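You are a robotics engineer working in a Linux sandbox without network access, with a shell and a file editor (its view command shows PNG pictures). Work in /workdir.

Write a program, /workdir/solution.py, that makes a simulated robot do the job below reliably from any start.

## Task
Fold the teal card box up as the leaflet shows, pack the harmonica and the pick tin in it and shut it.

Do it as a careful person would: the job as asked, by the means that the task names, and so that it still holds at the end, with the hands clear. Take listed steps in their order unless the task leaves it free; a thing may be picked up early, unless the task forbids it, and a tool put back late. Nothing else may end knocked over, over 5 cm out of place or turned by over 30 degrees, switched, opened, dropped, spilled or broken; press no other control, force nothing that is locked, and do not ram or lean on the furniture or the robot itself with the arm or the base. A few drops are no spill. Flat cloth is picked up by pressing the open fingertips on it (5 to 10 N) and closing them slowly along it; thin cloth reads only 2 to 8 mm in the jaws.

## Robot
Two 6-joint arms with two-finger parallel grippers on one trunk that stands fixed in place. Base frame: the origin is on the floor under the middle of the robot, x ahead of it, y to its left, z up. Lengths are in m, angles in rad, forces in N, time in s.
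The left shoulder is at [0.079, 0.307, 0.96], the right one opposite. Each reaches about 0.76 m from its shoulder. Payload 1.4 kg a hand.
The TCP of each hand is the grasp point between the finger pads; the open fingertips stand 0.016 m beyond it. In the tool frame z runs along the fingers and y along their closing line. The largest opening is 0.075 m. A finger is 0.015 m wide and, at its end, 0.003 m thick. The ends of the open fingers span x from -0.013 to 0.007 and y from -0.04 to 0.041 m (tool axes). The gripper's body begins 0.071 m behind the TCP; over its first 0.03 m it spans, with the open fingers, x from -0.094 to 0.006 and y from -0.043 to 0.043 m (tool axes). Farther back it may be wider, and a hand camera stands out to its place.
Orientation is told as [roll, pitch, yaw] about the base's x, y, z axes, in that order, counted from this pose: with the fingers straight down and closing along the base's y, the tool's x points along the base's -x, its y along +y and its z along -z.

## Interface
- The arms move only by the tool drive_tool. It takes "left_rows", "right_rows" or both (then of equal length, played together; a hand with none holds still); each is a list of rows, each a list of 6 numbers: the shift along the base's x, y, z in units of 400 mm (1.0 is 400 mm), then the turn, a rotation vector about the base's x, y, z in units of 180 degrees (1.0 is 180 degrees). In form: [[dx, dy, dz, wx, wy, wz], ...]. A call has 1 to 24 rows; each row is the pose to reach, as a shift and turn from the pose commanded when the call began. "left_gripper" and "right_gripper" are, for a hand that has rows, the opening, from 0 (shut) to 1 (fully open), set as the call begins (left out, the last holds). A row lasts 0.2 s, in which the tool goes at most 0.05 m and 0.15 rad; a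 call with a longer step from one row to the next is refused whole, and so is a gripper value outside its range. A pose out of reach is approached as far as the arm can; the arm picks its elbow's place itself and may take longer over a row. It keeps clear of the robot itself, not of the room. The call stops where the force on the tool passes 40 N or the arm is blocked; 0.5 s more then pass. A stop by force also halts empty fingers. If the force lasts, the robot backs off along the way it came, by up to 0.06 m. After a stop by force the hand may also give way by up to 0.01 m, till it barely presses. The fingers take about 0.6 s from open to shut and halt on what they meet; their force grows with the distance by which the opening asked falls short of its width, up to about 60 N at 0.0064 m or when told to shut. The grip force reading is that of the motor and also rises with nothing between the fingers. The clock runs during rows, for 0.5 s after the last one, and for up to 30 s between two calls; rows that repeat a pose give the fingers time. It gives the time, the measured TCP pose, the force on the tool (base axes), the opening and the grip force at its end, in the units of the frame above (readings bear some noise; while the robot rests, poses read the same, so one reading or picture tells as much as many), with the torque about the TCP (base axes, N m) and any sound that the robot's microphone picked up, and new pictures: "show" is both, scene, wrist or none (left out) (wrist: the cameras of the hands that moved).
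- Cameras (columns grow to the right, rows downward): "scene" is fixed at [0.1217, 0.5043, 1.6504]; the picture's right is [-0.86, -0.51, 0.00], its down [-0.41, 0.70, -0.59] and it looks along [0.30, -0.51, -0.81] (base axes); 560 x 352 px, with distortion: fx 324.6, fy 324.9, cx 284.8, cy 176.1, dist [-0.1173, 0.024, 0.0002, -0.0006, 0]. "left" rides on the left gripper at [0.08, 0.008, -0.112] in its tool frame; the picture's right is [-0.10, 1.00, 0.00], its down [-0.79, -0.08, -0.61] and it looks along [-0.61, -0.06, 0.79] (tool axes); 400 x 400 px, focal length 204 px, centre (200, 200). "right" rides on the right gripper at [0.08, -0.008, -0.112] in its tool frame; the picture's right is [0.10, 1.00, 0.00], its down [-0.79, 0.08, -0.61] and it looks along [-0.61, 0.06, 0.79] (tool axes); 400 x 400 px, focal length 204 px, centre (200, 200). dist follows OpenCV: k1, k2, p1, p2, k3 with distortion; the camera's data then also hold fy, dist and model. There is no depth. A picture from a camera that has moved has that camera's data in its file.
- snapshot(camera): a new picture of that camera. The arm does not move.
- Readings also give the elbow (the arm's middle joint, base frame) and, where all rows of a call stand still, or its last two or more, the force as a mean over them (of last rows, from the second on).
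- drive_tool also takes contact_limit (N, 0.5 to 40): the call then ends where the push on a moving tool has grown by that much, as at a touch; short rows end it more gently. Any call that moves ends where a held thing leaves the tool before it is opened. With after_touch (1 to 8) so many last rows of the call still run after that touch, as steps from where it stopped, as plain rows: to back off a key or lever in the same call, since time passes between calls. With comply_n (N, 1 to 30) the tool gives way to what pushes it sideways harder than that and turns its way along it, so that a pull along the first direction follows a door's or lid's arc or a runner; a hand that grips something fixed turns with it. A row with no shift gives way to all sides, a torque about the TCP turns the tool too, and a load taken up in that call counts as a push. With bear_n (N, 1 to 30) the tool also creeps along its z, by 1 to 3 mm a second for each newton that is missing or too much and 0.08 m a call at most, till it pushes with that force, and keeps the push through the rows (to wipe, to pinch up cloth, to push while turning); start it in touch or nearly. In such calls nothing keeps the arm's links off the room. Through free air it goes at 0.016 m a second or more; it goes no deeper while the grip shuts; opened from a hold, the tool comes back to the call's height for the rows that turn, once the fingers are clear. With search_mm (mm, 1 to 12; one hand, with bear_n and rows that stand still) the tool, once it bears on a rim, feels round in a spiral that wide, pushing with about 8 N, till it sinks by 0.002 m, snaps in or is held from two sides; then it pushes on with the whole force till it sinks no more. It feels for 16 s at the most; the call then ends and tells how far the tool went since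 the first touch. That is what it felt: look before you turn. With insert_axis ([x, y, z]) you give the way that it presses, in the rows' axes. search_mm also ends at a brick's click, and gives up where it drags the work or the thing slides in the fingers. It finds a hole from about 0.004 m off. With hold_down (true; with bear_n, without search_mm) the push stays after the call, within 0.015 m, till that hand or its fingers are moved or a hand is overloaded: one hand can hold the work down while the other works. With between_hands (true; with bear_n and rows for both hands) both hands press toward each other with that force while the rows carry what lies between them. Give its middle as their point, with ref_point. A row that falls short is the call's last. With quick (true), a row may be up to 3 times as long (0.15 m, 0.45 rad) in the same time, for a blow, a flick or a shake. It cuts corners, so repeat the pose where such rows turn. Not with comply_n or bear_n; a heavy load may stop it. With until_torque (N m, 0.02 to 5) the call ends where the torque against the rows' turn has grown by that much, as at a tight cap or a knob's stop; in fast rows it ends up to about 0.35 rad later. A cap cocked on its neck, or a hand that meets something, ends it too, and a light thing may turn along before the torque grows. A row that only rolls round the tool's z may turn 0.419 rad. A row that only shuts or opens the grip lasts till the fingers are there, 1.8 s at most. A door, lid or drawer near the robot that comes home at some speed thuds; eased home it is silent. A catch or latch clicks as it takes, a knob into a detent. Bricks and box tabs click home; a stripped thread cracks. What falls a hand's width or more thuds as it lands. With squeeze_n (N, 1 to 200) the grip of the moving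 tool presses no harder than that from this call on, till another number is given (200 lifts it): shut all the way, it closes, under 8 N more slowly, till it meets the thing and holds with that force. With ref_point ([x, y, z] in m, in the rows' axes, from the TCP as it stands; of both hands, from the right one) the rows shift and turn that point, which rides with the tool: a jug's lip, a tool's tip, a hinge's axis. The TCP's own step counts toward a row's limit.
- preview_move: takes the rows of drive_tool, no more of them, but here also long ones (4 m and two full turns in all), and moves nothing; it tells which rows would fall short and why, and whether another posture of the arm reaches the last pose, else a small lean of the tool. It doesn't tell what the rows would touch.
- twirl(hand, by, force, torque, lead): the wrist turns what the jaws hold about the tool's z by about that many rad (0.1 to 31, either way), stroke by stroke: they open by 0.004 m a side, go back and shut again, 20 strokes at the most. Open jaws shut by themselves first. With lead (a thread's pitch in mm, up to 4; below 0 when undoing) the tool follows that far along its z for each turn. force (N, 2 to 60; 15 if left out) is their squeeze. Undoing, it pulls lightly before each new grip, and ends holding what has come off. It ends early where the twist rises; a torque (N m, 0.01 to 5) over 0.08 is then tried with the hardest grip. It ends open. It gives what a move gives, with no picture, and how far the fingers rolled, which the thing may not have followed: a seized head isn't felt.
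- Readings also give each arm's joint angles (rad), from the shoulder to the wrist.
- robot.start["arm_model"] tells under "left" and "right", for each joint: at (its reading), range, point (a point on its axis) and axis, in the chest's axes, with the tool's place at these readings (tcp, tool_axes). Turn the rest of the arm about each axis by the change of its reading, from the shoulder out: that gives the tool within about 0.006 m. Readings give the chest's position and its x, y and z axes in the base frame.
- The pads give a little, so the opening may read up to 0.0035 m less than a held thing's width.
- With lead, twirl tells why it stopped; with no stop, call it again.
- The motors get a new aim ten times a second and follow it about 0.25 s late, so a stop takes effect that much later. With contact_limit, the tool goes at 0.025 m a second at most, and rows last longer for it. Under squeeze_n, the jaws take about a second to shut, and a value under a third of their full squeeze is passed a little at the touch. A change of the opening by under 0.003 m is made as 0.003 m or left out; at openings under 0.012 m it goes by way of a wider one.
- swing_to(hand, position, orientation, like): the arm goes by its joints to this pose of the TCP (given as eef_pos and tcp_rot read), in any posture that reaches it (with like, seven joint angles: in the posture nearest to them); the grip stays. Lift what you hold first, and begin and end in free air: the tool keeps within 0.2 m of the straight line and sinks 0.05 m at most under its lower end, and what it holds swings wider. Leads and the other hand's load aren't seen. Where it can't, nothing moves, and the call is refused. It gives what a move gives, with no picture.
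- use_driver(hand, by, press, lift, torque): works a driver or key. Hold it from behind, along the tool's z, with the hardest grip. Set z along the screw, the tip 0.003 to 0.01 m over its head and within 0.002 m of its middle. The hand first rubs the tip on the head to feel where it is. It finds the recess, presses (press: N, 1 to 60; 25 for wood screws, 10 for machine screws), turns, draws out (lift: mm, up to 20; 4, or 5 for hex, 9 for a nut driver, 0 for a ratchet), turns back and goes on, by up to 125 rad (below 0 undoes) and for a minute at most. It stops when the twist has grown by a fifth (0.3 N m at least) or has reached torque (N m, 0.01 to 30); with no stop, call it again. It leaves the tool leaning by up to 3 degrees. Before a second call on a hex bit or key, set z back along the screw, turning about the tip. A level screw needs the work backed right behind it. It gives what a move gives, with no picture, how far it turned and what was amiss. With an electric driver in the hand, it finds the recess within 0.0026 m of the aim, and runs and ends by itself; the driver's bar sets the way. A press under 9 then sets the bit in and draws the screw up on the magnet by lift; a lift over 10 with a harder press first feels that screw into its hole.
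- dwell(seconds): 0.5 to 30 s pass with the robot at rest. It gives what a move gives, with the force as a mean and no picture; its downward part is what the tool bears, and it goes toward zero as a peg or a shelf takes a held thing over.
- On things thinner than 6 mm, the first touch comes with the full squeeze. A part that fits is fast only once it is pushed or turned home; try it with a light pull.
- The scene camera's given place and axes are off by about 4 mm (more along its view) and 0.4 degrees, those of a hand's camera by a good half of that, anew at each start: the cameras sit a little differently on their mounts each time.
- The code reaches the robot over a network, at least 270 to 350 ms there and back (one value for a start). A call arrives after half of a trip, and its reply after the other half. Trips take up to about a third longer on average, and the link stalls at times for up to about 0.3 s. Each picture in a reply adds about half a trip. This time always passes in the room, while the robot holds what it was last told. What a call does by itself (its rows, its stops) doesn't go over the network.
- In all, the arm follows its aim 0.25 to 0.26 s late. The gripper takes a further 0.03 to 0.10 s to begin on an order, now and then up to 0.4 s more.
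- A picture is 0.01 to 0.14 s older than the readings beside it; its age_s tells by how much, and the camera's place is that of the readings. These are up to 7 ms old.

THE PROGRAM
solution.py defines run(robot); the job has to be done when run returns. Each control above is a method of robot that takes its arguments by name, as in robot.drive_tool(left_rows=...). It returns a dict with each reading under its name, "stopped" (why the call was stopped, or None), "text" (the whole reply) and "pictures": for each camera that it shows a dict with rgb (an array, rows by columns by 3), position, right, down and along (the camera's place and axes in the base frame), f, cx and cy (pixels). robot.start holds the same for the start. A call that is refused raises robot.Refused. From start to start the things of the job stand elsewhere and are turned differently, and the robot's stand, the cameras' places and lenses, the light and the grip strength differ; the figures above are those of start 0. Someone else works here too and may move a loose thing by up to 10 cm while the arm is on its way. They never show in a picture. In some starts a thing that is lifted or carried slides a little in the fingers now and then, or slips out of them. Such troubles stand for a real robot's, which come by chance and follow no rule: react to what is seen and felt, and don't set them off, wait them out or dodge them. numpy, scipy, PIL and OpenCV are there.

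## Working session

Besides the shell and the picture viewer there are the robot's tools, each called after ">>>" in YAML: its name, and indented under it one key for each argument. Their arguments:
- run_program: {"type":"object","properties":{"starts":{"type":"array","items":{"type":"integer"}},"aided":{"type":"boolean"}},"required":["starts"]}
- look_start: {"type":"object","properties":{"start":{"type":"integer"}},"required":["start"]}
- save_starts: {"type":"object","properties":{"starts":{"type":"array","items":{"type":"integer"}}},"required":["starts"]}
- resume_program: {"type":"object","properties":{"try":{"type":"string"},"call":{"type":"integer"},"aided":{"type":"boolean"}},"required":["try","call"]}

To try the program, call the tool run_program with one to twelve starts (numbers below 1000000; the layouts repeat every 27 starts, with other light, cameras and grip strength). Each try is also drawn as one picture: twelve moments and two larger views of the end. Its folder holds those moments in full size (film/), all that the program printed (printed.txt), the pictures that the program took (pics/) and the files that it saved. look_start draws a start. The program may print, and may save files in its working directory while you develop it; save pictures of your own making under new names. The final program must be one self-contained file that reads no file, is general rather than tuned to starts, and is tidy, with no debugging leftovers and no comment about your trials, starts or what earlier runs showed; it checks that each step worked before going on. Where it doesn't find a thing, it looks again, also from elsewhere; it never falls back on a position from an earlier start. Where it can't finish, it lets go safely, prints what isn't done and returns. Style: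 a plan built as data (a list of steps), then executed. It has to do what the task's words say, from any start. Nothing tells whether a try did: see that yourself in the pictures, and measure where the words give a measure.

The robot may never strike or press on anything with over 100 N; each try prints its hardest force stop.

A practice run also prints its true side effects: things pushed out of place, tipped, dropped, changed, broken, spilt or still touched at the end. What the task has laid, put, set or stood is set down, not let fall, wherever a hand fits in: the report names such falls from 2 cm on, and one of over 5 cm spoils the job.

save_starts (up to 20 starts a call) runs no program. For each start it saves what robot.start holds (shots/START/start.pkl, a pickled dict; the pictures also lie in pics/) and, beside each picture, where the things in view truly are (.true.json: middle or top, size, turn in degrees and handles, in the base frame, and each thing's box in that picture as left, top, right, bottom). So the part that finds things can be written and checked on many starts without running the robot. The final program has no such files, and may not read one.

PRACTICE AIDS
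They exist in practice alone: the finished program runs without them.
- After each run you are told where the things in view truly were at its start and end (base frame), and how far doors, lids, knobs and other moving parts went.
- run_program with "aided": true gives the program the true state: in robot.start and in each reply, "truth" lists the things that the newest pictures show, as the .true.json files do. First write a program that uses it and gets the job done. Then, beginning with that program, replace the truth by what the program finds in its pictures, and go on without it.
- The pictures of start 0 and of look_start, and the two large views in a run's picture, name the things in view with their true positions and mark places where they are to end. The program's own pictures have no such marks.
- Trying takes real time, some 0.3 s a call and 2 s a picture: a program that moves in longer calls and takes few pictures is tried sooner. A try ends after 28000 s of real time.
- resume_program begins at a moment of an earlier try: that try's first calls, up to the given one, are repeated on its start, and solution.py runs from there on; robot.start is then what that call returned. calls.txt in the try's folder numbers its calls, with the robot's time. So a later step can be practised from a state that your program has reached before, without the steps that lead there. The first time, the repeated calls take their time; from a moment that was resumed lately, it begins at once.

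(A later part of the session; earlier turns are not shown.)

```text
truly, at the start (base frame, m): teal card box middle [0.477, -0.08, 0.751], turned -2.0 degrees; harmonica middle [0.427, 0.28, 0.76], turned -36.0 degrees; teal card box inside top [0.477, -0.078, 0.753], turned -2.0 degrees; pick tin middle [0.435, -0.279, 0.759], turned -88.0 degrees; teal card box left front ear middle [0.364, -0.158, 0.751], turned to -0.0 degrees (shut 90.0, open 0.0); teal card box left lid wing middle [0.384, 0.081, 0.751], turned to 0.0 degrees (shut 90.0, open 0.0); teal card box left back ear middle [0.37, 0.004, 0.751], turned to 0.0 degrees (shut 90.0, open 0.0); teal card box left side middle [0.367, -0.076, 0.751], turned to -0.0 degrees (shut 90.0, open 0.0); teal card box inner wall middle [0.472, -0.213, 0.751], turned to -0.0 degrees (shut 90.0, open 0.0); teal card box wall top middle [0.473, -0.187, 0.751], turned to -0.0 degrees (shut 90.0, open 0.0); teal card box front wall middle [0.474, -0.16, 0.751], turned to -0.0 degrees (shut 90.0, open 0.0); teal card box lid middle [0.483, 0.075, 0.751], turned to -0.0 degrees (shut 90.0, open 0.0); teal card box lid flap middle [0.485, 0.146, 0.751], turned to 0.0 degrees (shut 90.0, open 0.0); teal card box back wall middle [0.48, 0.0, 0.751], turned to -0.0 degrees (shut 90.0, open 0.0); teal card box right front ear middle [0.584, -0.166, 0.751], turned to -0.0 degrees (shut 90.0, open 0.0); teal card box right lid wing middle [0.582, 0.074, 0.751], turned to 0.0 degrees (shut 90.0, open 0.0)
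truly, at the end (base frame, m): teal card box middle [0.36, -0.005, 0.751], turned -91.0 degrees; harmonica middle [0.427, 0.28, 0.76], turned -36.0 degrees; teal card box inside top [0.361, -0.005, 0.753], turned -91.0 degrees; pick tin middle [0.435, -0.279, 0.759], turned -88.0 degrees; teal card box left back ear middle [0.416, 0.055, 0.775], turned to 84.8 degrees (shut 90.0, open 0.0); teal card box right side middle [0.358, -0.092, 0.775], turned to 89.1 degrees (shut 90.0, open 0.0); teal card box left side middle [0.361, 0.082, 0.775], turned to 89.2 degrees (shut 90.0, open 0.0); teal card box wall top middle [0.306, -0.004, 0.799], turned to 84.7 degrees (shut 90.0, open 0.0); teal card box right back ear middle [0.415, -0.066, 0.775], turned to 82.5 degrees (shut 90.0, open 0.0); teal card box left lid wing middle [0.516, 0.074, 0.781], turned to 93.7 degrees (shut 90.0, open 0.0); teal card box inner wall middle [0.31, -0.004, 0.776], turned to 94.4 degrees (shut 90.0, open 0.0); teal card box front wall middle [0.303, -0.004, 0.775], turned to 89.4 degrees (shut 90.0, open 0.0); teal card box back wall middle [0.44, -0.006, 0.755], turned to 8.4 degrees (shut 90.0, open 0.0); teal card box lid middle [0.514, -0.007, 0.764], turned to -2.2 degrees (shut 90.0, open 0.0); teal card box right lid wing middle [0.514, -0.088, 0.781], turned to 92.9 degrees (shut 90.0, open 0.0); teal card box lid flap middle [0.584, -0.008, 0.772], turned to 1.2 degrees (shut 90.0, open 0.0)
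truly, parts that move: teal card box left front ear turns from 90 (shut) to 0 (open) degrees: -0 at the start, -24.3 to 148.1 on the way, 89.6 at the end; teal card box left lid wing turns from 90 (shut) to 0 (open) degrees: 0 at the start, -0.1 to 172 on the way, 93.7 at the end; teal card box left back ear turns from 90 (shut) to 0 (open) degrees: 0 at the start, -24.3 to 149.7 on the way, 84.8 at the end; teal card box left side turns from 90 (shut) to 0 (open) degrees: -0 at the start, -0.1 to 144.9 on the way, 89.2 at the end; teal card box inner wall turns from 90 (shut) to 0 (open) degrees: -0 at the start, -0 to 104 on the way, 94.4 at the end; teal card box wall top turns from 90 (shut) to 0 (open) degrees: -0 at the start, -0 to 92.8 on the way, 84.7 at the end; teal card box front wall turns from 90 (shut) to 0 (open) degrees: -0 at the start, -0 to 92.1 on the way, 89.4 at the end; teal card box lid turns from 90 (shut) to 0 (open) degrees: -0 at the start, -3.2 to 10.6 on the way, -2.2 at the end
Not done: fold the lid flap; pack the harmonica; pack the pick tin; turn the box; shut the lid

start 322: the program ran to its end; ended at 718 s after 331 calls; force stops 0; side effects: none; picture: runs/118_start322/film.png
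truly, at the start (base frame, m): teal card box middle [0.503, 0.124, 0.751], turned -54.0 degrees; harmonica middle [0.539, 0.378, 0.76], turned -34.0 degrees; teal card box inside top [0.504, 0.125, 0.753], turned -54.0 degrees; pick tin middle [0.543, -0.181, 0.759], turned -54.0 degrees; green plug middle [0.612, -0.424, 0.757], turned 90.0 degrees; green plug middle [0.612, -0.466, 0.757], turned 90.0 degrees; red plug middle [0.612, -0.383, 0.757], turned 90.0 degrees; red plug middle [0.612, -0.341, 0.757], turned 90.0 degrees
truly, at the end (base frame, m): teal card box wall top middle [0.371, -0.079, 0.799], turned to 86.0 degrees (shut 90.0, open 0.0); teal card box front wall middle [0.371, -0.082, 0.775], turned to 89.4 degrees (shut 90.0, open 0.0); teal card box inner wall middle [0.371, -0.075, 0.776], turned to 93.1 degrees (shut 90.0, open 0.0); teal card box lid flap middle [0.371, -0.07, 0.777], turned to 85.7 degrees (shut 90.0, open 0.0); teal card box lid middle [0.372, -0.018, 0.797], turned to 93.9 degrees (shut 90.0, open 0.0); teal card box back wall middle [0.373, 0.033, 0.775], turned to 87.4 degrees (shut 90.0, open 0.0); teal card box right side middle [0.458, -0.027, 0.775], turned to 89.4 degrees (shut 90.0, open 0.0); teal card box left side middle [0.285, -0.023, 0.775], turned to 89.4 degrees (shut 90.0, open 0.0); red plug middle [0.612, -0.341, 0.757], turned 90.0 degrees; red plug middle [0.612, -0.383, 0.757], turned 90.0 degrees; box leaflet middle [0.856, 0.131, 0.883], turned -95.0 degrees; green plug middle [0.612, -0.424, 0.757], turned 90.0 degrees
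truly, parts that move: teal card box left side turns from 90 (shut) to 0 (open) degrees: -0 at the start, -0.1 to 145.3 on the way, 89.4 at the end; teal card box left front ear turns from 90 (shut) to 0 (open) degrees: -0 at the start, -25.2 to 149 on the way, 89.6 at the end; teal card box left back ear turns from 90 (shut) to 0 (open) degrees: 0 at the start, -25.2 to 149.4 on the way, 89.4 at the end; teal card box front wall turns from 90 (shut) to 0 (open) degrees: -0 at the start, -0 to 91.6 on the way, 89.4 at the end; teal card box wall top turns from 90 (shut) to 0 (open) degrees: -0 at the start, -0.1 to 88.4 on the way, 86 at the end; teal card box inner wall turns from 90 (shut) to 0 (open) degrees: -0 at the start, -0 to 108.1 on the way, 93.1 at the end; teal card box back wall turns from 90 (shut) to 0 (open) degrees: -0 at the start, -1.2 to 90.5 on the way, 87.4 at the end; teal card box left lid wing turns from 90 (shut) to 0 (open) degrees: 0 at the start, -0.1 to 172 on the way, 93.6 at the end
pack the harmonica: the fingers missed the harmonica
The box is folded, packed and shut.
```

```bash
cd /workdir; ls runs/118_start309/pics | grep png | tail -6; ls runs/118_start321/pics | grep png | tail -24 | tr '\n' ' '; tail -32 runs/118_start309/calls.txt | tr '\n' ';'; python3 - <<'E'
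import cv2,glob,numpy as np
f=sorted(glob.glob('/workdir/runs/118_start309/pics/*.png'))[-2:]+sorted(glob.glob('/workdir/runs/118_start308/pics/*.png'))[-2:]
ims=[cv2.resize(cv2.imread(x)[:260,:],None,fx=1.6,fy=1.6,interpolation=cv2.INTER_CUBIC) for x in f]
cv2.imwrite('/workdir/v/m.png',np.vstack([np.hstack(ims[:2]),np.hstack(ims[2:])]))
E
```

```text
307_right.png
318_left.png
319_right.png
321_right.png
343_left.png
344_right.png
196_left.png 197_right.png 206_left.png 207_right.png 219_left.png 220_right.png 249_left.png 250_right.png 262_left.png 263_right.png 273_left.png 274_right.png 284_left.png 285_right.png 301_left.png 302_right.png 318_left.png 319_right.png 335_left.png 336_right.png 352_left.png 353_right.png 368_left.png 369_right.png 270 567.7 s drive_tool;271 568.7 s drive_tool;272 570.5 s drive_tool;273 572.1 s drive_tool;274 573.5 s drive_tool;275 577.0 s drive_tool;276 577.2 s snapshot;277 577.7 s snapshot;278 581.6 s drive_tool;279 581.9 s snapshot;280 584.4 s drive_tool;281 586.4 s drive_tool;282 589.0 s drive_tool;283 592.2 s drive_tool;284 593.3 s drive_tool;285 596.5 s drive_tool;286 598.0 s drive_tool;287 599.4 s drive_tool;288 600.6 s drive_tool;289 602.0 s drive_tool;290 603.2 s drive_tool;291 604.4 s drive_tool;292 605.8 s drive_tool;293 607.4 s drive_tool;294 609.2 s drive_tool;295 611.8 s drive_tool;296 613.8 s drive_tool;297 616.7 s drive_tool;298 618.6 s drive_tool;299 622.2 s drive_tool;300 622.5 s snapshot;301 623.0 s snapshot;
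```

View /workdir/v/m.png

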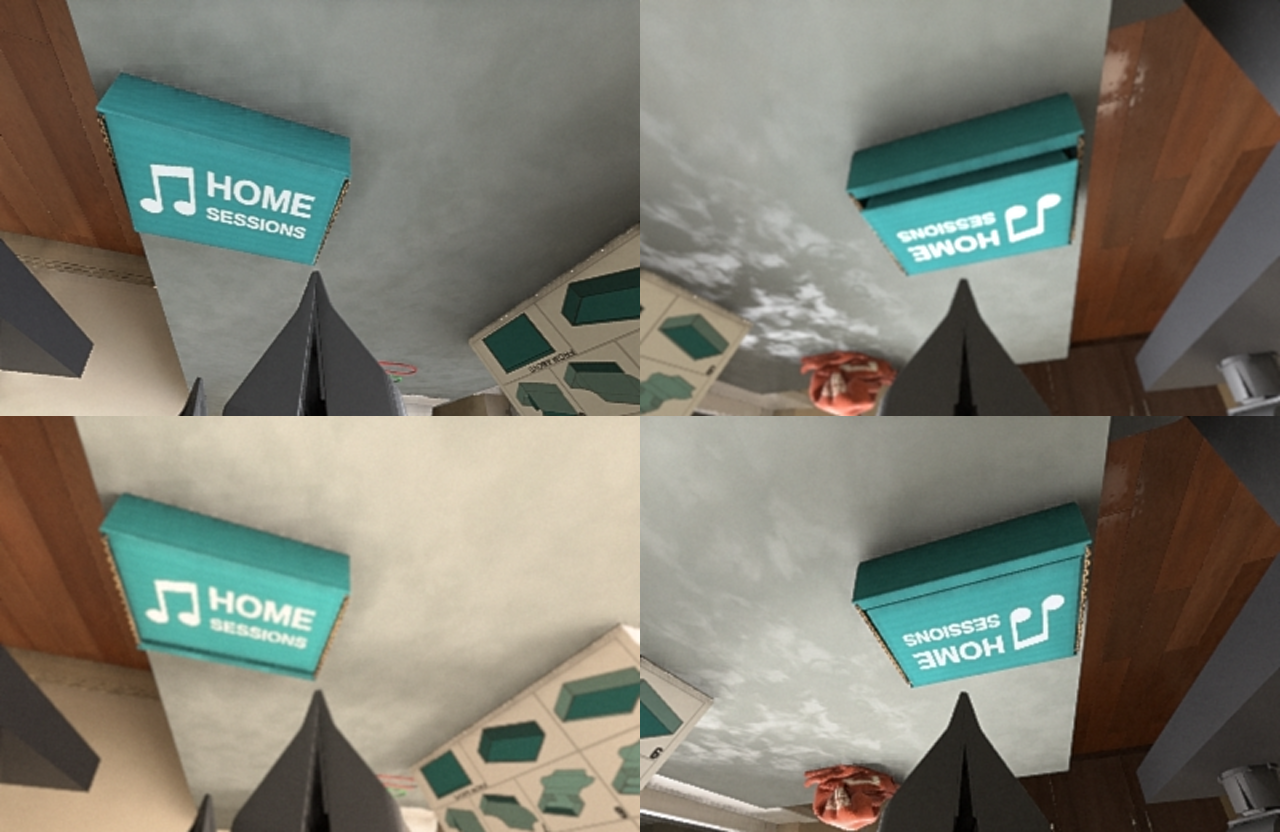

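View /workdir/runs/118_start321/film.png

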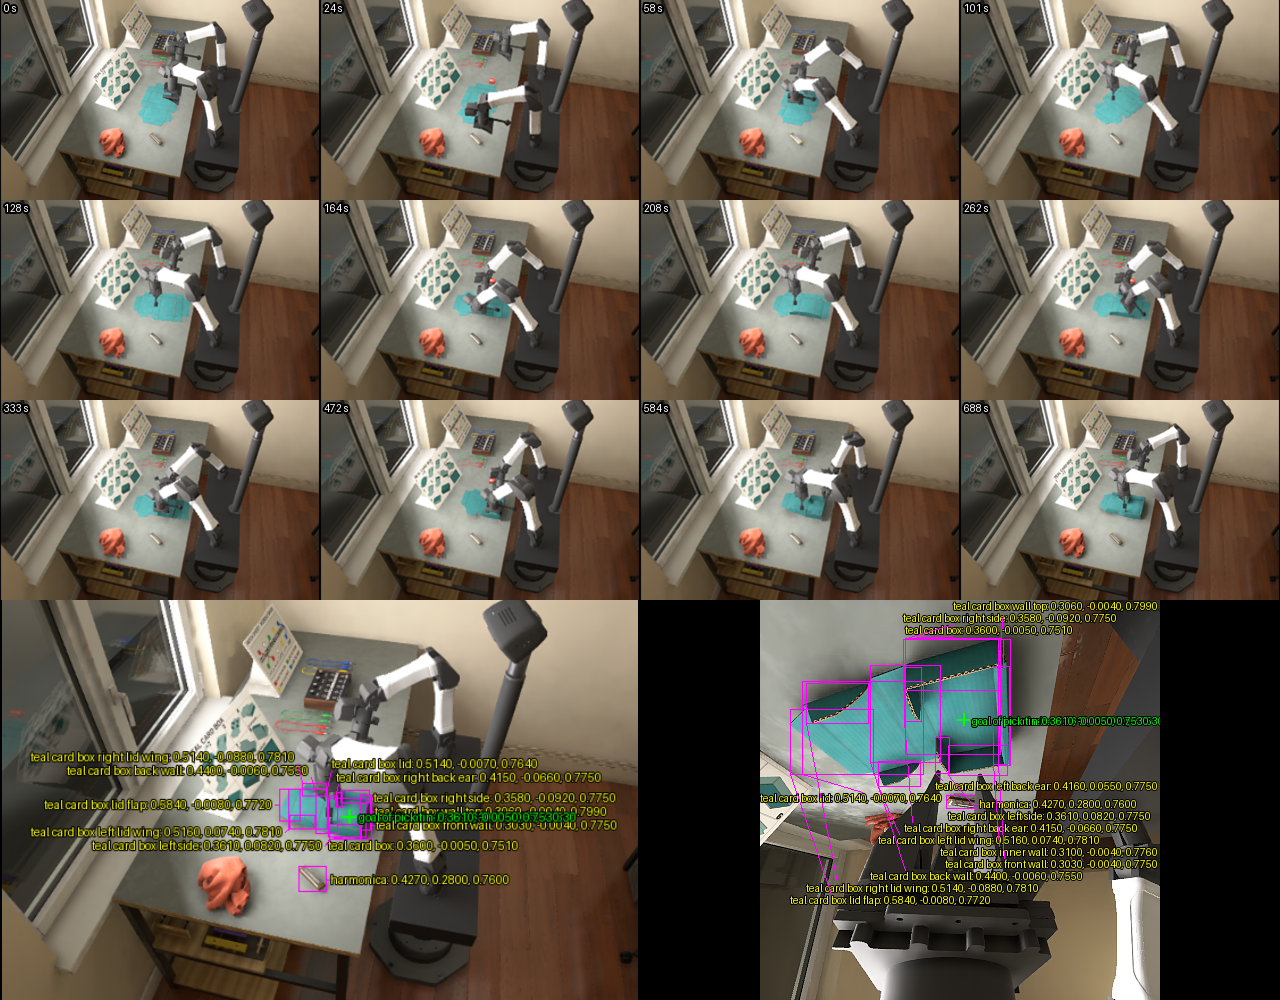

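```bash
cd /workdir; v/mk "check=False"; cat v/p1_arms.py | sed -n 1,302p
```

```text
"""Folds the teal card box as its leaflet shows, packs the harmonica and the pick tin, and shuts it.

The box frame has its origin on the table under the middle of the box's base, X toward its right
side and Y toward its lid. The steps give their ways in that frame, in mm, degrees and N. All else
is in the robot's base frame, in m and rad.
"""
import re
from collections import namedtuple
from contextlib import suppress
from functools import partial

import cv2
import numpy as np
from scipy.ndimage import map_coordinates
from scipy.optimize import least_squares
from scipy.spatial.transform import Rotation

TABLE = 0.75
HANDS = ('left', 'right')
SIDE = {'left': -1, 'right': 1}
OTHER = {'left': 'right', 'right': 'left'}


class Hitch(Exception):
    """A step could not be carried through."""


# ---------------------------------------------------------------- geometry

def vec(values):
    return np.array(values, float)


def norm(v):
    return np.linalg.norm(v, axis=-1)


def unit(v):
    v = vec(v)
    return v / (norm(v)[..., None] + 1e-12)


def cos_sin(degrees):
    return np.cos(np.radians(degrees)), np.sin(np.radians(degrees))


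def wrap(angle, period=360):
    return (angle + period / 2) % period - period / 2


def turn(rotation_vector):
    return cv2.Rodrigues(vec(rotation_vector))[0]


def turn_of(rot):
    return Rotation.from_matrix(rot).as_rotvec()


def rot_x(degrees):
    return turn([np.radians(degrees), 0, 0])


def rot_y(degrees):
    return turn([0, np.radians(degrees), 0])


def rot_z(degrees):
    return turn([0, 0, np.radians(degrees)])


def leaning(toward, degrees):
    """The turn that tips the vertical toward a level direction."""
    return turn(unit([-toward[1], toward[0], 0]) * np.radians(degrees))


# ---------------------------------------------------------------- arms

JOINTS = [0, 1, 3, 4, 5, 6]
STIFFNESS = vec([80, 75, 75, 10.5, 10.3, 10.3])  # N m per rad
EASY_POSTURE = vec([0, 0.3, 1.6, 1.2, 1.57, 0])
LEAST_ELBOW_BEND = 0.72
MAX_OPENING = 0.075
DOWN = np.diag([-1.0, 1, -1])
TIP = vec([-0.002, 0, 0.016])
NO_FORCE = np.zeros(3)

# `spot`, a point in the tool's axes, is to be at `point` and to push with `force`.
Pose = namedtuple('Pose', 'point rot force spot', defaults=(NO_FORCE, TIP))


def fingertip(opening):
    """The tip of one finger at an opening from 0 to 1, whose sign picks the finger."""
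    return TIP + [0, opening * MAX_OPENING / 2, 0]


def about(pose, spot):
    """The same pose, told by another spot of the tool."""
    return pose._replace(point=pose.point + pose.rot @ (spot - pose.spot), spot=spot)


def between(a, b, share):
    a = about(a, b.spot)
    rot = turn(turn_of(b.rot @ a.rot.T) * share) @ a.rot
    return Pose(a.point + (b.point - a.point) * share, rot, a.force + (b.force - a.force) * share, b.spot)


def rows_needed(a, b, step, turn_step):
    push = norm(b.force - a.force)
    shift = max(norm(about(a, spot).point - about(b, spot).point) for spot in (b.spot, np.zeros(3)))
    angle = norm(turn_of(b.rot @ a.rot.T))
    return max(1, int(np.ceil(max((shift + push * 0.004) / step, (angle + push * 0.02) / turn_step))))


def read_pose(reading, hand):
    rot = Rotation.from_euler('xyz', reading[hand + '_tcp_rot']).as_matrix() @ DOWN
    return Pose(vec(reading[hand + '_eef_pos']), rot, spot=np.zeros(3))


def read_joints(reading, hand):
    return vec(reading[hand + '_joint angles'])[JOINTS]


class Arm:
    """One arm's kinematics, and what calibration has found out about it."""

    def __init__(self, model, chest):
        self.at = vec(model['at'])[JOINTS]
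        self.low, self.high = (vec(model['range'])[JOINTS] + [0.03, -0.03]).T
        self.low[2] = LEAST_ELBOW_BEND
        self.pivots = vec(model['point'])[JOINTS] + chest
        self.axes = unit(model['axis'])[JOINTS]
        self.tcp = vec(model['tcp']) + chest
        self.tool = Rotation.from_matrix(vec(model['tool_axes']).T).as_matrix()
        self.offset = np.zeros(6)  # true joint angles less their readings
        self.mount = np.zeros(3)  # the hand camera's true place less the given one

    def forward(self, joints, spot=np.zeros(3)):
        """The place of a spot of the tool, the tool's axes, and their Jacobian."""
        rot, shift, axes, pivots = np.eye(3), np.zeros(3), [], []
        for axis, pivot, angle in zip(self.axes, self.pivots, joints - self.at):
            axes.append(rot @ axis)
            pivots.append(rot @ pivot + shift)
            local = turn(axis * angle)
            rot, shift = rot @ local, shift + rot @ (pivot - local @ pivot)
        point = rot @ (self.tcp + self.tool @ spot) + shift
        return point, rot @ self.tool, np.r_[np.cross(axes, point - vec(pivots)).T, vec(axes).T]

    def solve(self, pose, joints=EASY_POSTURE):
        """Joint readings for a true pose, and by how much they miss it. The turn gives way first."""
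        weight = vec([1, 1, 1, 0.04, 0.04, 0.04])
        for _ in range(80):
            point, rot, jacobian = self.forward(joints + self.offset, pose.spot)
            error = np.r_[pose.point - point, turn_of(pose.rot @ rot.T)] * weight
            jacobian *= weight[:, None]
            for _ in range(3):
                step = np.linalg.solve(jacobian.T @ jacobian + 1e-5 * np.eye(6), jacobian.T @ error)
                blocked = ((joints <= self.low) & (step < 0)) | ((joints >= self.high) & (step > 0))
                if not blocked.any():
                    break
                jacobian[:, blocked] = 0
            if abs(step).max() < 2e-4:
                break
            joints = np.clip(joints + step * min(1, 0.25 / abs(step).max()), self.low, self.high)
        return joints, norm(error)

    def commands(self, poses, joints):
        """The TCP poses to command for true poses: they lead the soft joints by the force wanted."""
        result = []
        for pose in poses:
            joints, _ = self.solve(pose, np.clip(joints, self.low, self.high))
            lead = self.forward(joints, pose.spot)[2][:3].T @ pose.force / STIFFNESS
            point, rot, _ = self.forward(np.clip(joints + lead, self.low, self.high))
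            result.append(Pose(point, rot, spot=np.zeros(3)))
        return result

    def correction(self, joints, offset):
        """The turn and shift from where the hand is read to where it is."""
        (point, rot, _), (true_point, true_rot, _) = self.forward(joints), self.forward(joints + offset)
        change = true_rot @ rot.T
        return change, true_point - change @ point


class Hands:
    """Moves both hands along ways given by true poses."""

    def __init__(self, robot):
        self.robot, self.reading = robot, robot.start
        chest = vec(robot.start['chest position'])
        self.arm = {hand: Arm(robot.start['arm_model'][hand], chest) for hand in HANDS}
        self.command = {hand: read_pose(self.reading, hand) for hand in HANDS}
        self.aim = dict(self.command)
        self.adrift = set(HANDS)  # hands whose commanded pose is not known exactly
        self.clicks = 0

    def call(self, control, **arguments):
        self.reading = {**self.reading, **getattr(self.robot, control)(**arguments)}
        self.clicks += sum(line.count('click') for line in self.reading['text'].split('\n') if 'heard' in line)
        return self.reading

    def width(self, hand):
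        return self.reading[hand + '_width']

    def true_pose(self, hand, spot=TIP, reading=None):
        reading = reading or self.reading
        arm, pose = self.arm[hand], read_pose(reading, hand)
        change, shift = arm.correction(read_joints(reading, hand), arm.offset)
        return about(pose._replace(point=change @ pose.point + shift, rot=change @ pose.rot), spot)

    def swing(self, hand, pose):
        """Goes to a pose through free air; tells whether the robot would."""
        command, = self.arm[hand].commands([pose], EASY_POSTURE)
        angles = Rotation.from_matrix(command.rot @ DOWN).as_euler('xyz')
        try:
            self.call('swing_to', hand=hand, position=command.point.tolist(), orientation=angles.tolist())
        except self.robot.Refused:
            return False
        self.command[hand], self.aim[hand] = command, pose
        self.adrift.discard(hand)
        if self.reading['stopped']:
            self.lose_track()
        return not self.reading['stopped']

    def lose_track(self, hands=HANDS):
        """After a stop the pose commanded is only near the one read, until the hand next swings."""
        self.command.update({hand: read_pose(self.reading, hand) for hand in hands})
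        self.adrift.update(hands)

    def move(self, ways, grips=None, step=0.03, hold=0, carrying=False):
        """Takes each hand straight from pose to pose of its way, the hands keeping pace."""
        rows = {hand: [] for hand in ways}
        for index in range(max(map(len, ways.values()))):
            goals = {hand: way[min(index, len(way) - 1)] for hand, way in ways.items()}
            count = max(rows_needed(self.aim[hand], goal, step, 0.135) for hand, goal in goals.items())
            for hand, goal in goals.items():
                rows[hand] += [between(self.aim[hand], goal, (k + 1) / count) for k in range(count)]
            self.aim.update(goals)
        rows = {hand: poses + poses[-1:] * hold for hand, poses in rows.items()}
        options = {hand + '_gripper': float(opening) for hand, opening in (grips or {}).items()}
        rest = self.drive(rows, options)
        for again in range(0 if carrying else 4):
            # Card that gives way between the fingers reads as a thing lost; any other stop gets one more try.
            if rest and (not again or 'left the tool' in str(self.reading['stopped'])):
                rest = self.drive({hand: rows.get(hand, [self.aim[hand]] * rest)[-rest:] for hand in HANDS}, options)
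        if rest:
            self.aim = {hand: self.true_pose(hand) for hand in HANDS}
            raise Hitch(self.reading['stopped'] or 'a hand could not get there')

    def drive(self, rows, options):
        """Sends rows of true poses; returns how many of them a stop has left undone."""
        commands = {hand: self.arm[hand].commands(poses, read_joints(self.reading, hand))
                    for hand, poses in rows.items()}
        total = len(next(iter(rows.values())))
        queue, last = [], dict(self.command)
        for index in range(total):
            count = max(rows_needed(last[hand], commands[hand][index], 0.049, 0.148) for hand in rows)
            for k in range(count):
                queue.append((index, {hand: between(last[hand], commands[hand][index], (k + 1) / count)
                                      for hand in rows}))
            last = queue[-1][1]
        for first in range(0, len(queue), 23):
            batch = queue[first:first + 23]
            arguments = dict(options)
            for hand in rows:
                start = self.command[hand]
                arguments[hand + '_rows'] = [
                    np.r_[(row[hand].point - start.point) / 0.4, turn_of(row[hand].rot @ start.rot.T) / np.pi].tolist()
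                    for _, row in batch]
            reply = self.call('drive_tool', **arguments)
            self.command.update(batch[-1][1])
            if reply['stopped'] or 'hand out of reach' in reply['text']:
                self.lose_track(HANDS if reply['stopped'] else rows)
                row = re.search(r'(?:stopped in|the arm can:) row (\d+)', reply['text'])
                return total - batch[min(int(row[1]), len(batch)) - 1 if row else 0][0]
        return 0

    def grip(self, grips, hold=3):
        self.move({hand: [self.aim[hand]] for hand in grips}, grips, hold=hold)

    def steer(self, directions, most=10, beyond=np.inf):
        """Pushes harder or softer along directions until the hands are level with their aims."""
        for _ in range(4):
            ways = {}
            for hand, direction in directions.items():
                aim = self.aim[hand]
                short = (aim.point - self.true_pose(hand, aim.spot).point) @ direction
                if not -beyond < short < 0.0012:
                    along = direction @ self.arm[hand].forward(read_joints(self.reading, hand), aim.spot)[2][:3]
                    force = aim.force + direction * 0.9 * short / (along @ (along / STIFFNESS))
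                    ways[hand] = [aim._replace(force=force * min(1, most / norm(force)))]
            if not ways:
                break
            self.move(ways, hold=1)

    def settle(self, *hands):
        """Lets the next move start from where the fingertips have got to."""
        for hand in hands:
            self.aim[hand] = about(self.aim[hand], TIP)._replace(point=self.true_pose(hand).point)

    def risen(self, hand, height=0.08):
        """The way that eases a hand's push and takes it straight up."""
        pose = about(self.aim[hand], TIP)._replace(force=NO_FORCE)
        return [pose, pose._replace(point=np.r_[pose.point[:2], max(pose.point[2], TABLE + height)])]
```

>>> run_program:
  starts: [309,321]
  aided: true

```text
start 309: the program ran to its end; ended at 615 s after 295 calls; force stops 0; side effects: none; picture: runs/119_start309/film.png
truly, at the start (base frame, m): teal card box middle [0.479, 0.043, 0.751], turned -84.0 degrees; harmonica middle [0.532, 0.288, 0.76], turned 143.0 degrees; teal card box inside top [0.481, 0.043, 0.753], turned -84.0 degrees; pick tin middle [0.534, -0.269, 0.759], turned -92.0 degrees; red plug middle [0.612, -0.441, 0.757], turned 90.0 degrees; red plug middle [0.612, -0.483, 0.757], turned 90.0 degrees; green plug middle [0.612, -0.524, 0.757], turned 90.0 degrees; teal card box left front ear middle [0.386, 0.144, 0.751], turned to -0.0 degrees (shut 90.0, open 0.0); teal card box right front ear middle [0.408, -0.075, 0.751], turned to -0.0 degrees (shut 90.0, open 0.0); teal card box left side middle [0.468, 0.153, 0.751], turned to -0.0 degrees (shut 90.0, open 0.0)
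truly, at the end (base frame, m): teal card box wall top middle [0.392, -0.072, 0.799], turned to 88.6 degrees (shut 90.0, open 0.0); teal card box front wall middle [0.393, -0.075, 0.775], turned to 89.4 degrees (shut 90.0, open 0.0); teal card box inner wall middle [0.392, -0.068, 0.776], turned to 90.5 degrees (shut 90.0, open 0.0); teal card box lid flap middle [0.392, -0.064, 0.777], turned to 85.5 degrees (shut 90.0, open 0.0); teal card box lid middle [0.392, -0.011, 0.797], turned to 94.1 degrees (shut 90.0, open 0.0); teal card box back wall middle [0.392, 0.039, 0.775], turned to 87.4 degrees (shut 90.0, open 0.0); teal card box right side middle [0.479, -0.018, 0.775], turned to 89.6 degrees (shut 90.0, open 0.0); teal card box left side middle [0.305, -0.019, 0.775], turned to 89.5 degrees (shut 90.0, open 0.0); orange t-shirt middle [0.735, 0.369, 0.784], its own corners (two of the hem, then the upper outer ends) [[0.814, 0.373, 0.751], [0.744, 0.361, 0.751], [0.681, 0.464, 0.751], [0.788, 0.307, 0.751]], the middle of its top edge [0.654, 0.381, 0.76], 17% lying open; red plug middle [0.612, -0.441, 0.757], turned 90.0 degrees
truly, parts that move: teal card box left front ear turns from 90 (shut) to 0 (open) degrees: -0 at the start, -17.9 to 148.7 on the way, 89.6 at the end; teal card box right front ear turns from 90 (shut) to 0 (open) degrees: -0 at the start, -22.5 to 148.5 on the way, 89.6 at the end; teal card box left side turns from 90 (shut) to 0 (open) degrees: -0 at the start, -0.1 to 142.6 on the way, 89.5 at the end; teal card box left back ear turns from 90 (shut) to 0 (open) degrees: 0 at the start, -17.9 to 150.2 on the way, 89.4 at the end; teal card box front wall turns from 90 (shut) to 0 (open) degrees: -0 at the start, -0 to 92.3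 on the way, 89.4 at the end; teal card box wall top turns from 90 (shut) to 0 (open) degrees: -0 at the start, -0 to 98.3 on the way, 88.6 at the end; teal card box inner wall turns from 90 (shut) to 0 (open) degrees: -0 at the start, -0 to 108.2 on the way, 90.5 at the end; teal card box back wall turns from 90 (shut) to 0 (open) degrees: -0 at the start, -0.2 to 90.5 on the way, 87.4 at the end
ALL DONE

start 321: the program ran to its end; ended at 647 s after 312 calls; force stops 0; side effects: none; picture: runs/119_start321/film.png
truly, at the start (base frame, m): teal card box middle [0.477, -0.08, 0.751], turned -2.0 degrees; harmonica middle [0.427, 0.28, 0.76], turned -36.0 degrees; teal card box inside top [0.477, -0.078, 0.753], turned -2.0 degrees; pick tin middle [0.435, -0.279, 0.759], turned -88.0 degrees; teal card box left front ear middle [0.364, -0.158, 0.751], turned to -0.0 degrees (shut 90.0, open 0.0); teal card box left lid wing middle [0.384, 0.081, 0.751], turned to 0.0 degrees (shut 90.0, open 0.0); teal card box left back ear middle [0.37, 0.004, 0.751], turned to 0.0 degrees (shut 90.0, open 0.0); teal card box left side middle [0.367, -0.076, 0.751], turned to -0.0 degrees (shut 90.0, open 0.0); teal card box inner wall middle [0.472, -0.213, 0.751], turned to -0.0 degrees (shut 90.0, open 0.0); teal card box wall top middle [0.473, -0.187, 0.751], turned to -0.0 degrees (shut 90.0, open 0.0); teal card box front wall middle [0.474, -0.16, 0.751], turned to -0.0 degrees (shut 90.0, open 0.0); teal card box lid middle [0.483, 0.075, 0.751], turned to -0.0 degrees (shut 90.0, open 0.0); teal card box lid flap middle [0.485, 0.146, 0.751], turned to 0.0 degrees (shut 90.0, open 0.0); teal card box back wall middle [0.48, 0.0, 0.751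], turned to -0.0 degrees (shut 90.0, open 0.0); teal card box right front ear middle [0.584, -0.166, 0.751], turned to -0.0 degrees (shut 90.0, open 0.0); teal card box right lid wing middle [0.582, 0.074, 0.751], turned to 0.0 degrees (shut 90.0, open 0.0)
truly, at the end (base frame, m): teal card box middle [0.359, -0.003, 0.751], turned -90.0 degrees; harmonica middle [0.427, 0.28, 0.76], turned -36.0 degrees; teal card box inside top [0.36, -0.003, 0.753], turned -90.0 degrees; pick tin middle [0.435, -0.279, 0.759], turned -88.0 degrees; teal card box left back ear middle [0.415, 0.058, 0.775], turned to 84.2 degrees (shut 90.0, open 0.0); teal card box right side middle [0.359, -0.09, 0.775], turned to 89.0 degrees (shut 90.0, open 0.0); teal card box left side middle [0.359, 0.084, 0.775], turned to 89.1 degrees (shut 90.0, open 0.0); teal card box wall top middle [0.305, -0.003, 0.799], turned to 84.5 degrees (shut 90.0, open 0.0); teal card box left lid wing middle [0.514, 0.078, 0.781], turned to 93.5 degrees (shut 90.0, open 0.0); teal card box right back ear middle [0.416, -0.064, 0.775], turned to 82.6 degrees (shut 90.0, open 0.0); teal card box inner wall middle [0.309, -0.003, 0.776], turned to 94.6 degrees (shut 90.0, open 0.0); teal card box front wall middle [0.302, -0.003, 0.775], turned to 89.4 degrees (shut 90.0, open 0.0); teal card box back wall middle [0.439, -0.003, 0.755], turned to 8.5 degrees (shut 90.0, open 0.0); teal card box lid middle [0.513, -0.003, 0.764], turned to -2.2 degrees (shut 90.0, open 0.0); teal card box right lid wing middle [0.514, -0.084, 0.781], turned to 93.1 degrees (shut 90.0, open 0.0); teal card box lid flap middle [0.583, -0.003, 0.772], turned to 1.2 degrees (shut 90.0, open 0.0)
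truly, parts that move: teal card box left front ear turns from 90 (shut) to 0 (open) degrees: -0 at the start, -27.9 to 149.4 on the way, 89.6 at the end; teal card box left lid wing turns from 90 (shut) to 0 (open) degrees: 0 at the start, -0.1 to 172 on the way, 93.5 at the end; teal card box left back ear turns from 90 (shut) to 0 (open) degrees: 0 at the start, -27.9 to 149.4 on the way, 84.2 at the end; teal card box left side turns from 90 (shut) to 0 (open) degrees: -0 at the start, -0 to 146.2 on the way, 89.1 at the end; teal card box inner wall turns from 90 (shut) to 0 (open) degrees: -0 at the start, -0 to 105.1 on the way, 94.6 at the end; teal card box wall top turns from 90 (shut) to 0 (open) degrees: -0 at the start, -0 to 90.1 on the way, 84.5 at the end; teal card box front wall turns from 90 (shut) to 0 (open) degrees: -0 at the start, -0 to 92 on the way, 89.4 at the end; teal card box lid turns from 90 (shut) to 0 (open) degrees: -0 at the start, -3 to 11.1 on the way, -2.2 at the end
FAILED fold the lid flap
```

```bash
cd /workdir; cp v/final_118.py solution.py; sed -n '/fold the back wall up/,$p' runs/119_start321/log.txt | cut -c1-170 | head -75; echo; sed -n '/shut the lid/,$p' runs/119_start309/log.txt | cut -c1-170
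```

```text
== [197] fold the back wall up (real 557s)
#198 414s l -85,28,22 aim -87,25,20 f 0,0,0 w30.1 | r 87,25,22 aim 87,25,20 f 0,0,0 w30.1 | 
#199 416s l -85,28,21 aim -87,25,20 f 0,0,0 w2.1 | r 88,24,21 aim 87,25,20 f 0,0,0 w2.1 | 
#200 422s l -88,20,46 aim -87,17,42 f 0,0,0 w2.1 | r 87,22,46 aim 87,17,42 f 0,0,0 w2.1 | 
#201 425s l -87,26,22 aim -87,25,20 f 0,0,0 w2.1 | r 86,24,20 aim 87,25,20 f 0,0,0 w2.1 | 
#202 427s l -87,26,22 aim -87,25,20 f 0,0,0 w30.1 | r 87,25,20 aim 87,25,20 f 0,0,0 w30.1 | 
#203 429s l -90,26,87 aim -88,25,90 f 0,0,0 w30.1 | r 89,25,88 aim 88,25,90 f 0,0,0 w30.1 | 
#204 432s l -55,-53,51 aim -56,-53,49 f 0,0,0 w0.0 | r 55,-53,53 aim 56,-53,49 f 0,0,0 w0.0 | 
#205 434s l -57,-53,48 aim -56,-53,48 f 0,0,-15 w0.0 | r 60,-53,47 aim 56,-53,48 f 0,0,-15 w0.0 | 
#206 436s l -56,-54,73 aim -56,-53,75 f 0,0,0 w0.0 | r 57,-55,73 aim 56,-53,75 f 0,0,0 w0.0 | 
#207 439s l -90,60,183 aim -90,60,180 f 0,0,0 w0.0 | r 89,0,178 aim 90,-0,180 f 0,0,0 w0.0 | 
   TRUE (360,-3,-91.0) rs=89 ls=89 rfe=90 rbe=82 lbe=84 fw=89 wt=90 iw=89 bw=22  
   err (5.3,3.3,1.4) lbe+4 [1.4s] share 0.97
== [209] fold the left wing (real 637s)
#210 445s l -108,169,9 aim -106,168,5 f 0,0,0 w0.0 | 
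#211 449s r -5,137,42 aim -5,136,38 f 0,0,0 w0.0 | 
#212 451s l -102,168,5 aim -100,168,8 f 2,-0,0 w0.0 | r 0,132,1 aim -5,142,1 f 0,0,-17 w0.0 | 
#213 453s l -66,166,21 aim -66,168,23 f 5,-0,-2 w0.0 | 
#214 455s l -59,165,2 aim -53,168,4 f 1,0,-12 w0.0 | 
#215 458s l -135,149,118 aim -135,148,120 f 0,0,0 w0.0 | 
#216 461s r -6,135,119 aim -5,136,123 f 0,0,0 w0.0 | 
#217 464s l -89,61,178 aim -90,61,180 f 0,0,0 w0.0 | r 91,2,179 aim 90,-1,180 f 0,0,0 w0.0 | 
   TRUE (353,-7,-90.0) rs=89 ls=89 rfe=90 rbe=82 lbe=84 fw=89 wt=90 iw=89 bw=21 llw=94  
   err (3.9,3.2,0.5) [1.9s] share 0.97
== [219] fold the right wing (real 678s)
#220 471s r 106,169,8 aim 106,168,5 f 0,0,0 w0.0 | 
#221 474s l 5,138,40 aim 5,136,35 f 0,0,0 w0.0 | 
#222 476s l -2,134,-1 aim 5,142,1 f 0,0,-17 w0.0 | r 101,167,4 aim 100,168,8 f -2,-0,0 w0.0 | 
#223 479s r 63,166,23 aim 66,168,23 f -5,-0,-1 w0.0 | 
#224 481s r 55,165,3 aim 53,168,4 f -1,-0,-12 w0.0 | 
#225 484s r 136,149,116 aim 135,148,120 f 0,0,0 w0.0 | 
#226 486s l 3,135,114 aim 5,136,120 f 0,0,0 w0.0 | 
#227 490s l -87,65,180 aim -89,64,180 f 0,0,0 w0.0 | r 90,4,179 aim 90,2,180 f 0,0,0 w0.0 | 
   TRUE (348,-5,-91.0) rs=89 ls=89 rfe=90 rbe=82 lbe=84 fw=89 wt=90 iw=89 bw=21 rlw=93 llw=94  
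   err (4.4,4.0,1.4) [1.9s] share 0.97
== [229] fold the lid flap (real 720s)
#230 494s l -150,59,171 aim -150,60,170 f 0,0,0 w0.0 | 
#231 497s r 51,-53,27 aim 50,-53,26 f 0,0,0 w33.9 | 
#232 499s r 50,-53,28 aim 50,-53,26 f 0,0,0 w8.8 | 
#233 500s r 51,-52,27 aim 50,-53,26 f 0,0,-3 w8.8 | 
#234 503s l -30,249,50 aim -30,248,45 f 0,0,0 w60.5 | 
#235 507s l -33,64,162 aim -30,70,166 f -0,-1,0 w60.5 | 
#236 508s l -30,63,164 aim -30,70,166 f -0,-1,0 w41.3 | 
#237 510s l -30,62,164 aim -30,70,166 f -0,-1,0 w22.4 | 
#238 511s l -30,61,165 aim -30,70,166 f -0,-1,0 w0.0 | 
#239 513s l -120,71,188 aim -120,70,190 f 0,0,0 w0.0 | 
#240 514s r 50,-53,28 aim 50,-53,26 f 0,0,0 w8.8 | 
#241 516s r 50,-53,28 aim 50,-53,26 f 0,0,0 w33.6 | 
#242 517s r 50,-54,94 aim 50,-53,95 f 0,0,0 w33.6 | 
#243 520s l -90,67,180 aim -90,68,180 f 0,0,0 w0.0 | r 88,7,181 aim 90,7,180 f 0,0,0 w0.0 | 
   TRUE (349,-4,-90.0) rs=89 ls=89 rfe=90 rbe=83 lbe=84 fw=89 wt=89 iw=90 bw=17 rlw=93 llw=94  
   err (4.6,2.5,0.6) lbe+3 [1.6s] share 0.97
== [245] fold the lid flap (real 783s)
#246 524s l -151,59,167 aim -150,60,170 f 0,0,0 w0.0 | 
#247 526s r 49,-53,29 aim 50,-53,26 f 0,0,0 w33.9 | 
#248 528s r 49,-53,29 aim 50,-53,26 f 0,0,0 w8.8 | 
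#249 529s r 50,-52,29 aim 50,-53,26 f 0,0,-3 w8.8 | 
#250 532s l -29,255,38 aim -30,253,30 f 0,0,0 w59.8 | 
#251 536s l -30,64,162 aim -30,70,166 f -0,-1,0 w59.8 | 
#252 538s l -29,63,166 aim -30,70,166 f -0,-1,0 w40.9 | 
#253 539s l -30,63,165 aim -30,70,166 f -0,-1,0 w22.7 | 
#254 541s l -30,63,166 aim -30,70,166 f -0,-1,0 w0.0 | 
#255 542s l -118,68,186 aim -120,70,190 f 0,0,0 w0.0 | 
#256 544s r 49,-52,29 aim 50,-53,26 f 0,0,0 w8.8 | 
#257 546s r 49,-52,29 aim 50,-53,26 f 0,0,0 w33.6 | 
#258 547s r 50,-55,92 aim 50,-53,95 f 0,0,0 w33.6 | 
#259 549s l -90,66,181 aim -89,67,180 f 0,0,0 w0.0 | r 91,5,181 aim 90,5,180 f 0,0,0 w0.0 | 
   TRUE (351,-4,-90.0) rs=89 ls=89 rfe=90 rbe=83 lbe=84 fw=89 wt=87 iw=92 bw=15 l=-2 rlw=93 llw=94  
   err (5.2,2.4,0.6) lbe+3 [1.5s] share 0.99
== [261] fold the lid flap (real 853s)
#262 554s l -150,60,168 aim -150,60,170 f 0,0,0 w0.0 | 
#263 556s r 50,-52,27 aim 50,-53,26 f 0,0,0 w33.9 | 
#264 558s r 51,-52,27 aim 50,-53,26 f 0,0,0 w8.8 | 
#265 559s r 52,-52,26 aim 50,-53,26 f 0,0,-3 w8.8 | 
#266 562s l -32,259,30 aim -30,256,20 f 0,0,0 w59.8 | 

== [272] shut the lid (real 893s)
#273 575s l 49,204,181 aim 50,203,180 f 0,0,0 w75.0 | r 87,-40,121 aim 87,-40,120 f 0,0,0 w0.0 | 
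   SIGHT -0,7,3
#275 578s r 87,-23,43 aim 87,-21,45 f 1,-0,-14 w0.0 | 
#276 580s l 52,154,64 aim 50,154,60 f 0,0,0 w75.0 | 
#277 583s l 47,48,115 aim 50,48,119 f -0,-1,-0 w75.0 | 
#278 586s l 46,51,36 aim 50,51,35 f -0,-5,-2 w75.0 | 
#279 587s l 47,52,35 aim 50,51,35 f 0,-0,-2 w75.0 | 
#280 590s r 47,-46,120 aim 50,-45,125 f 0,0,0 w0.0 | 
#281 592s l 49,51,35 aim 50,51,35 f 0,-0,-1 w75.0 | r 49,-47,103 aim 50,-49,102 f 0,1,-2 w0.0 | 
#282 593s l 49,51,34 aim 50,51,35 f 0,-2,-1 w75.0 | r 49,-47,93 aim 50,-51,87 f -0,2,-2 w0.0 | 
#283 594s l 49,53,32 aim 50,51,35 f -0,-3,-1 w75.0 | r 49,-44,83 aim 50,-46,73 f -0,2,-1 w0.0 | 
#284 596s l 49,53,33 aim 50,51,35 f -0,-3,-2 w75.0 | r 52,-48,69 aim 50,-48,61 f -0,2,-0 w0.0 | 
#285 597s r 52,-48,68 aim 50,-48,61 f -0,3,-0 w0.0 | 
#286 598s l 49,53,33 aim 50,51,35 f -0,-3,-2 w75.0 | r 51,-51,56 aim 50,-51,49 f 0,3,0 w0.0 | 
#287 600s l 50,53,33 aim 50,51,35 f 0,0,-3 w75.0 | r 49,-81,61 aim 50,-82,63 f 0,0,0 w0.0 | 
#288 602s l 50,54,31 aim 50,51,35 f 0,0,-4 w75.0 | r 84,-43,72 aim 84,-43,69 f 0,0,0 w0.0 | 
#289 604s l 51,51,35 aim 50,51,35 f 0,0,0 w75.0 | r 83,-45,43 aim 84,-43,45 f 0,0,-13 w0.0 | 
#290 606s r 82,-96,72 aim 84,-97,77 f 0,0,0 w0.0 | 
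#291 609s l 51,61,115 aim 50,61,119 f 0,0,0 w75.0 | 
#292 611s l 49,88,163 aim 50,87,170 f 0,0,0 w75.0 | r 84,-96,165 aim 84,-97,170 f 0,0,0 w0.0 | 
#293 614s l 60,91,177 aim 60,90,180 f 0,0,0 w0.0 | r -0,-90,179 aim 0,-90,180 f 0,0,0 w0.0 | 
   TRUE (392,-18,-0.0) rs=90 ls=90 lfe=90 rbe=89 lbe=89 fw=89 wt=89 iw=90 bw=87 l=94 lf=86 rlw=92 llw=92  
   err (-7.1,-3.5,-0.5) rbe-3 lbe-6 llw+3 [2.9s] share 0.98
ALL DONE
PRINT ALL DONE
real 991s
```

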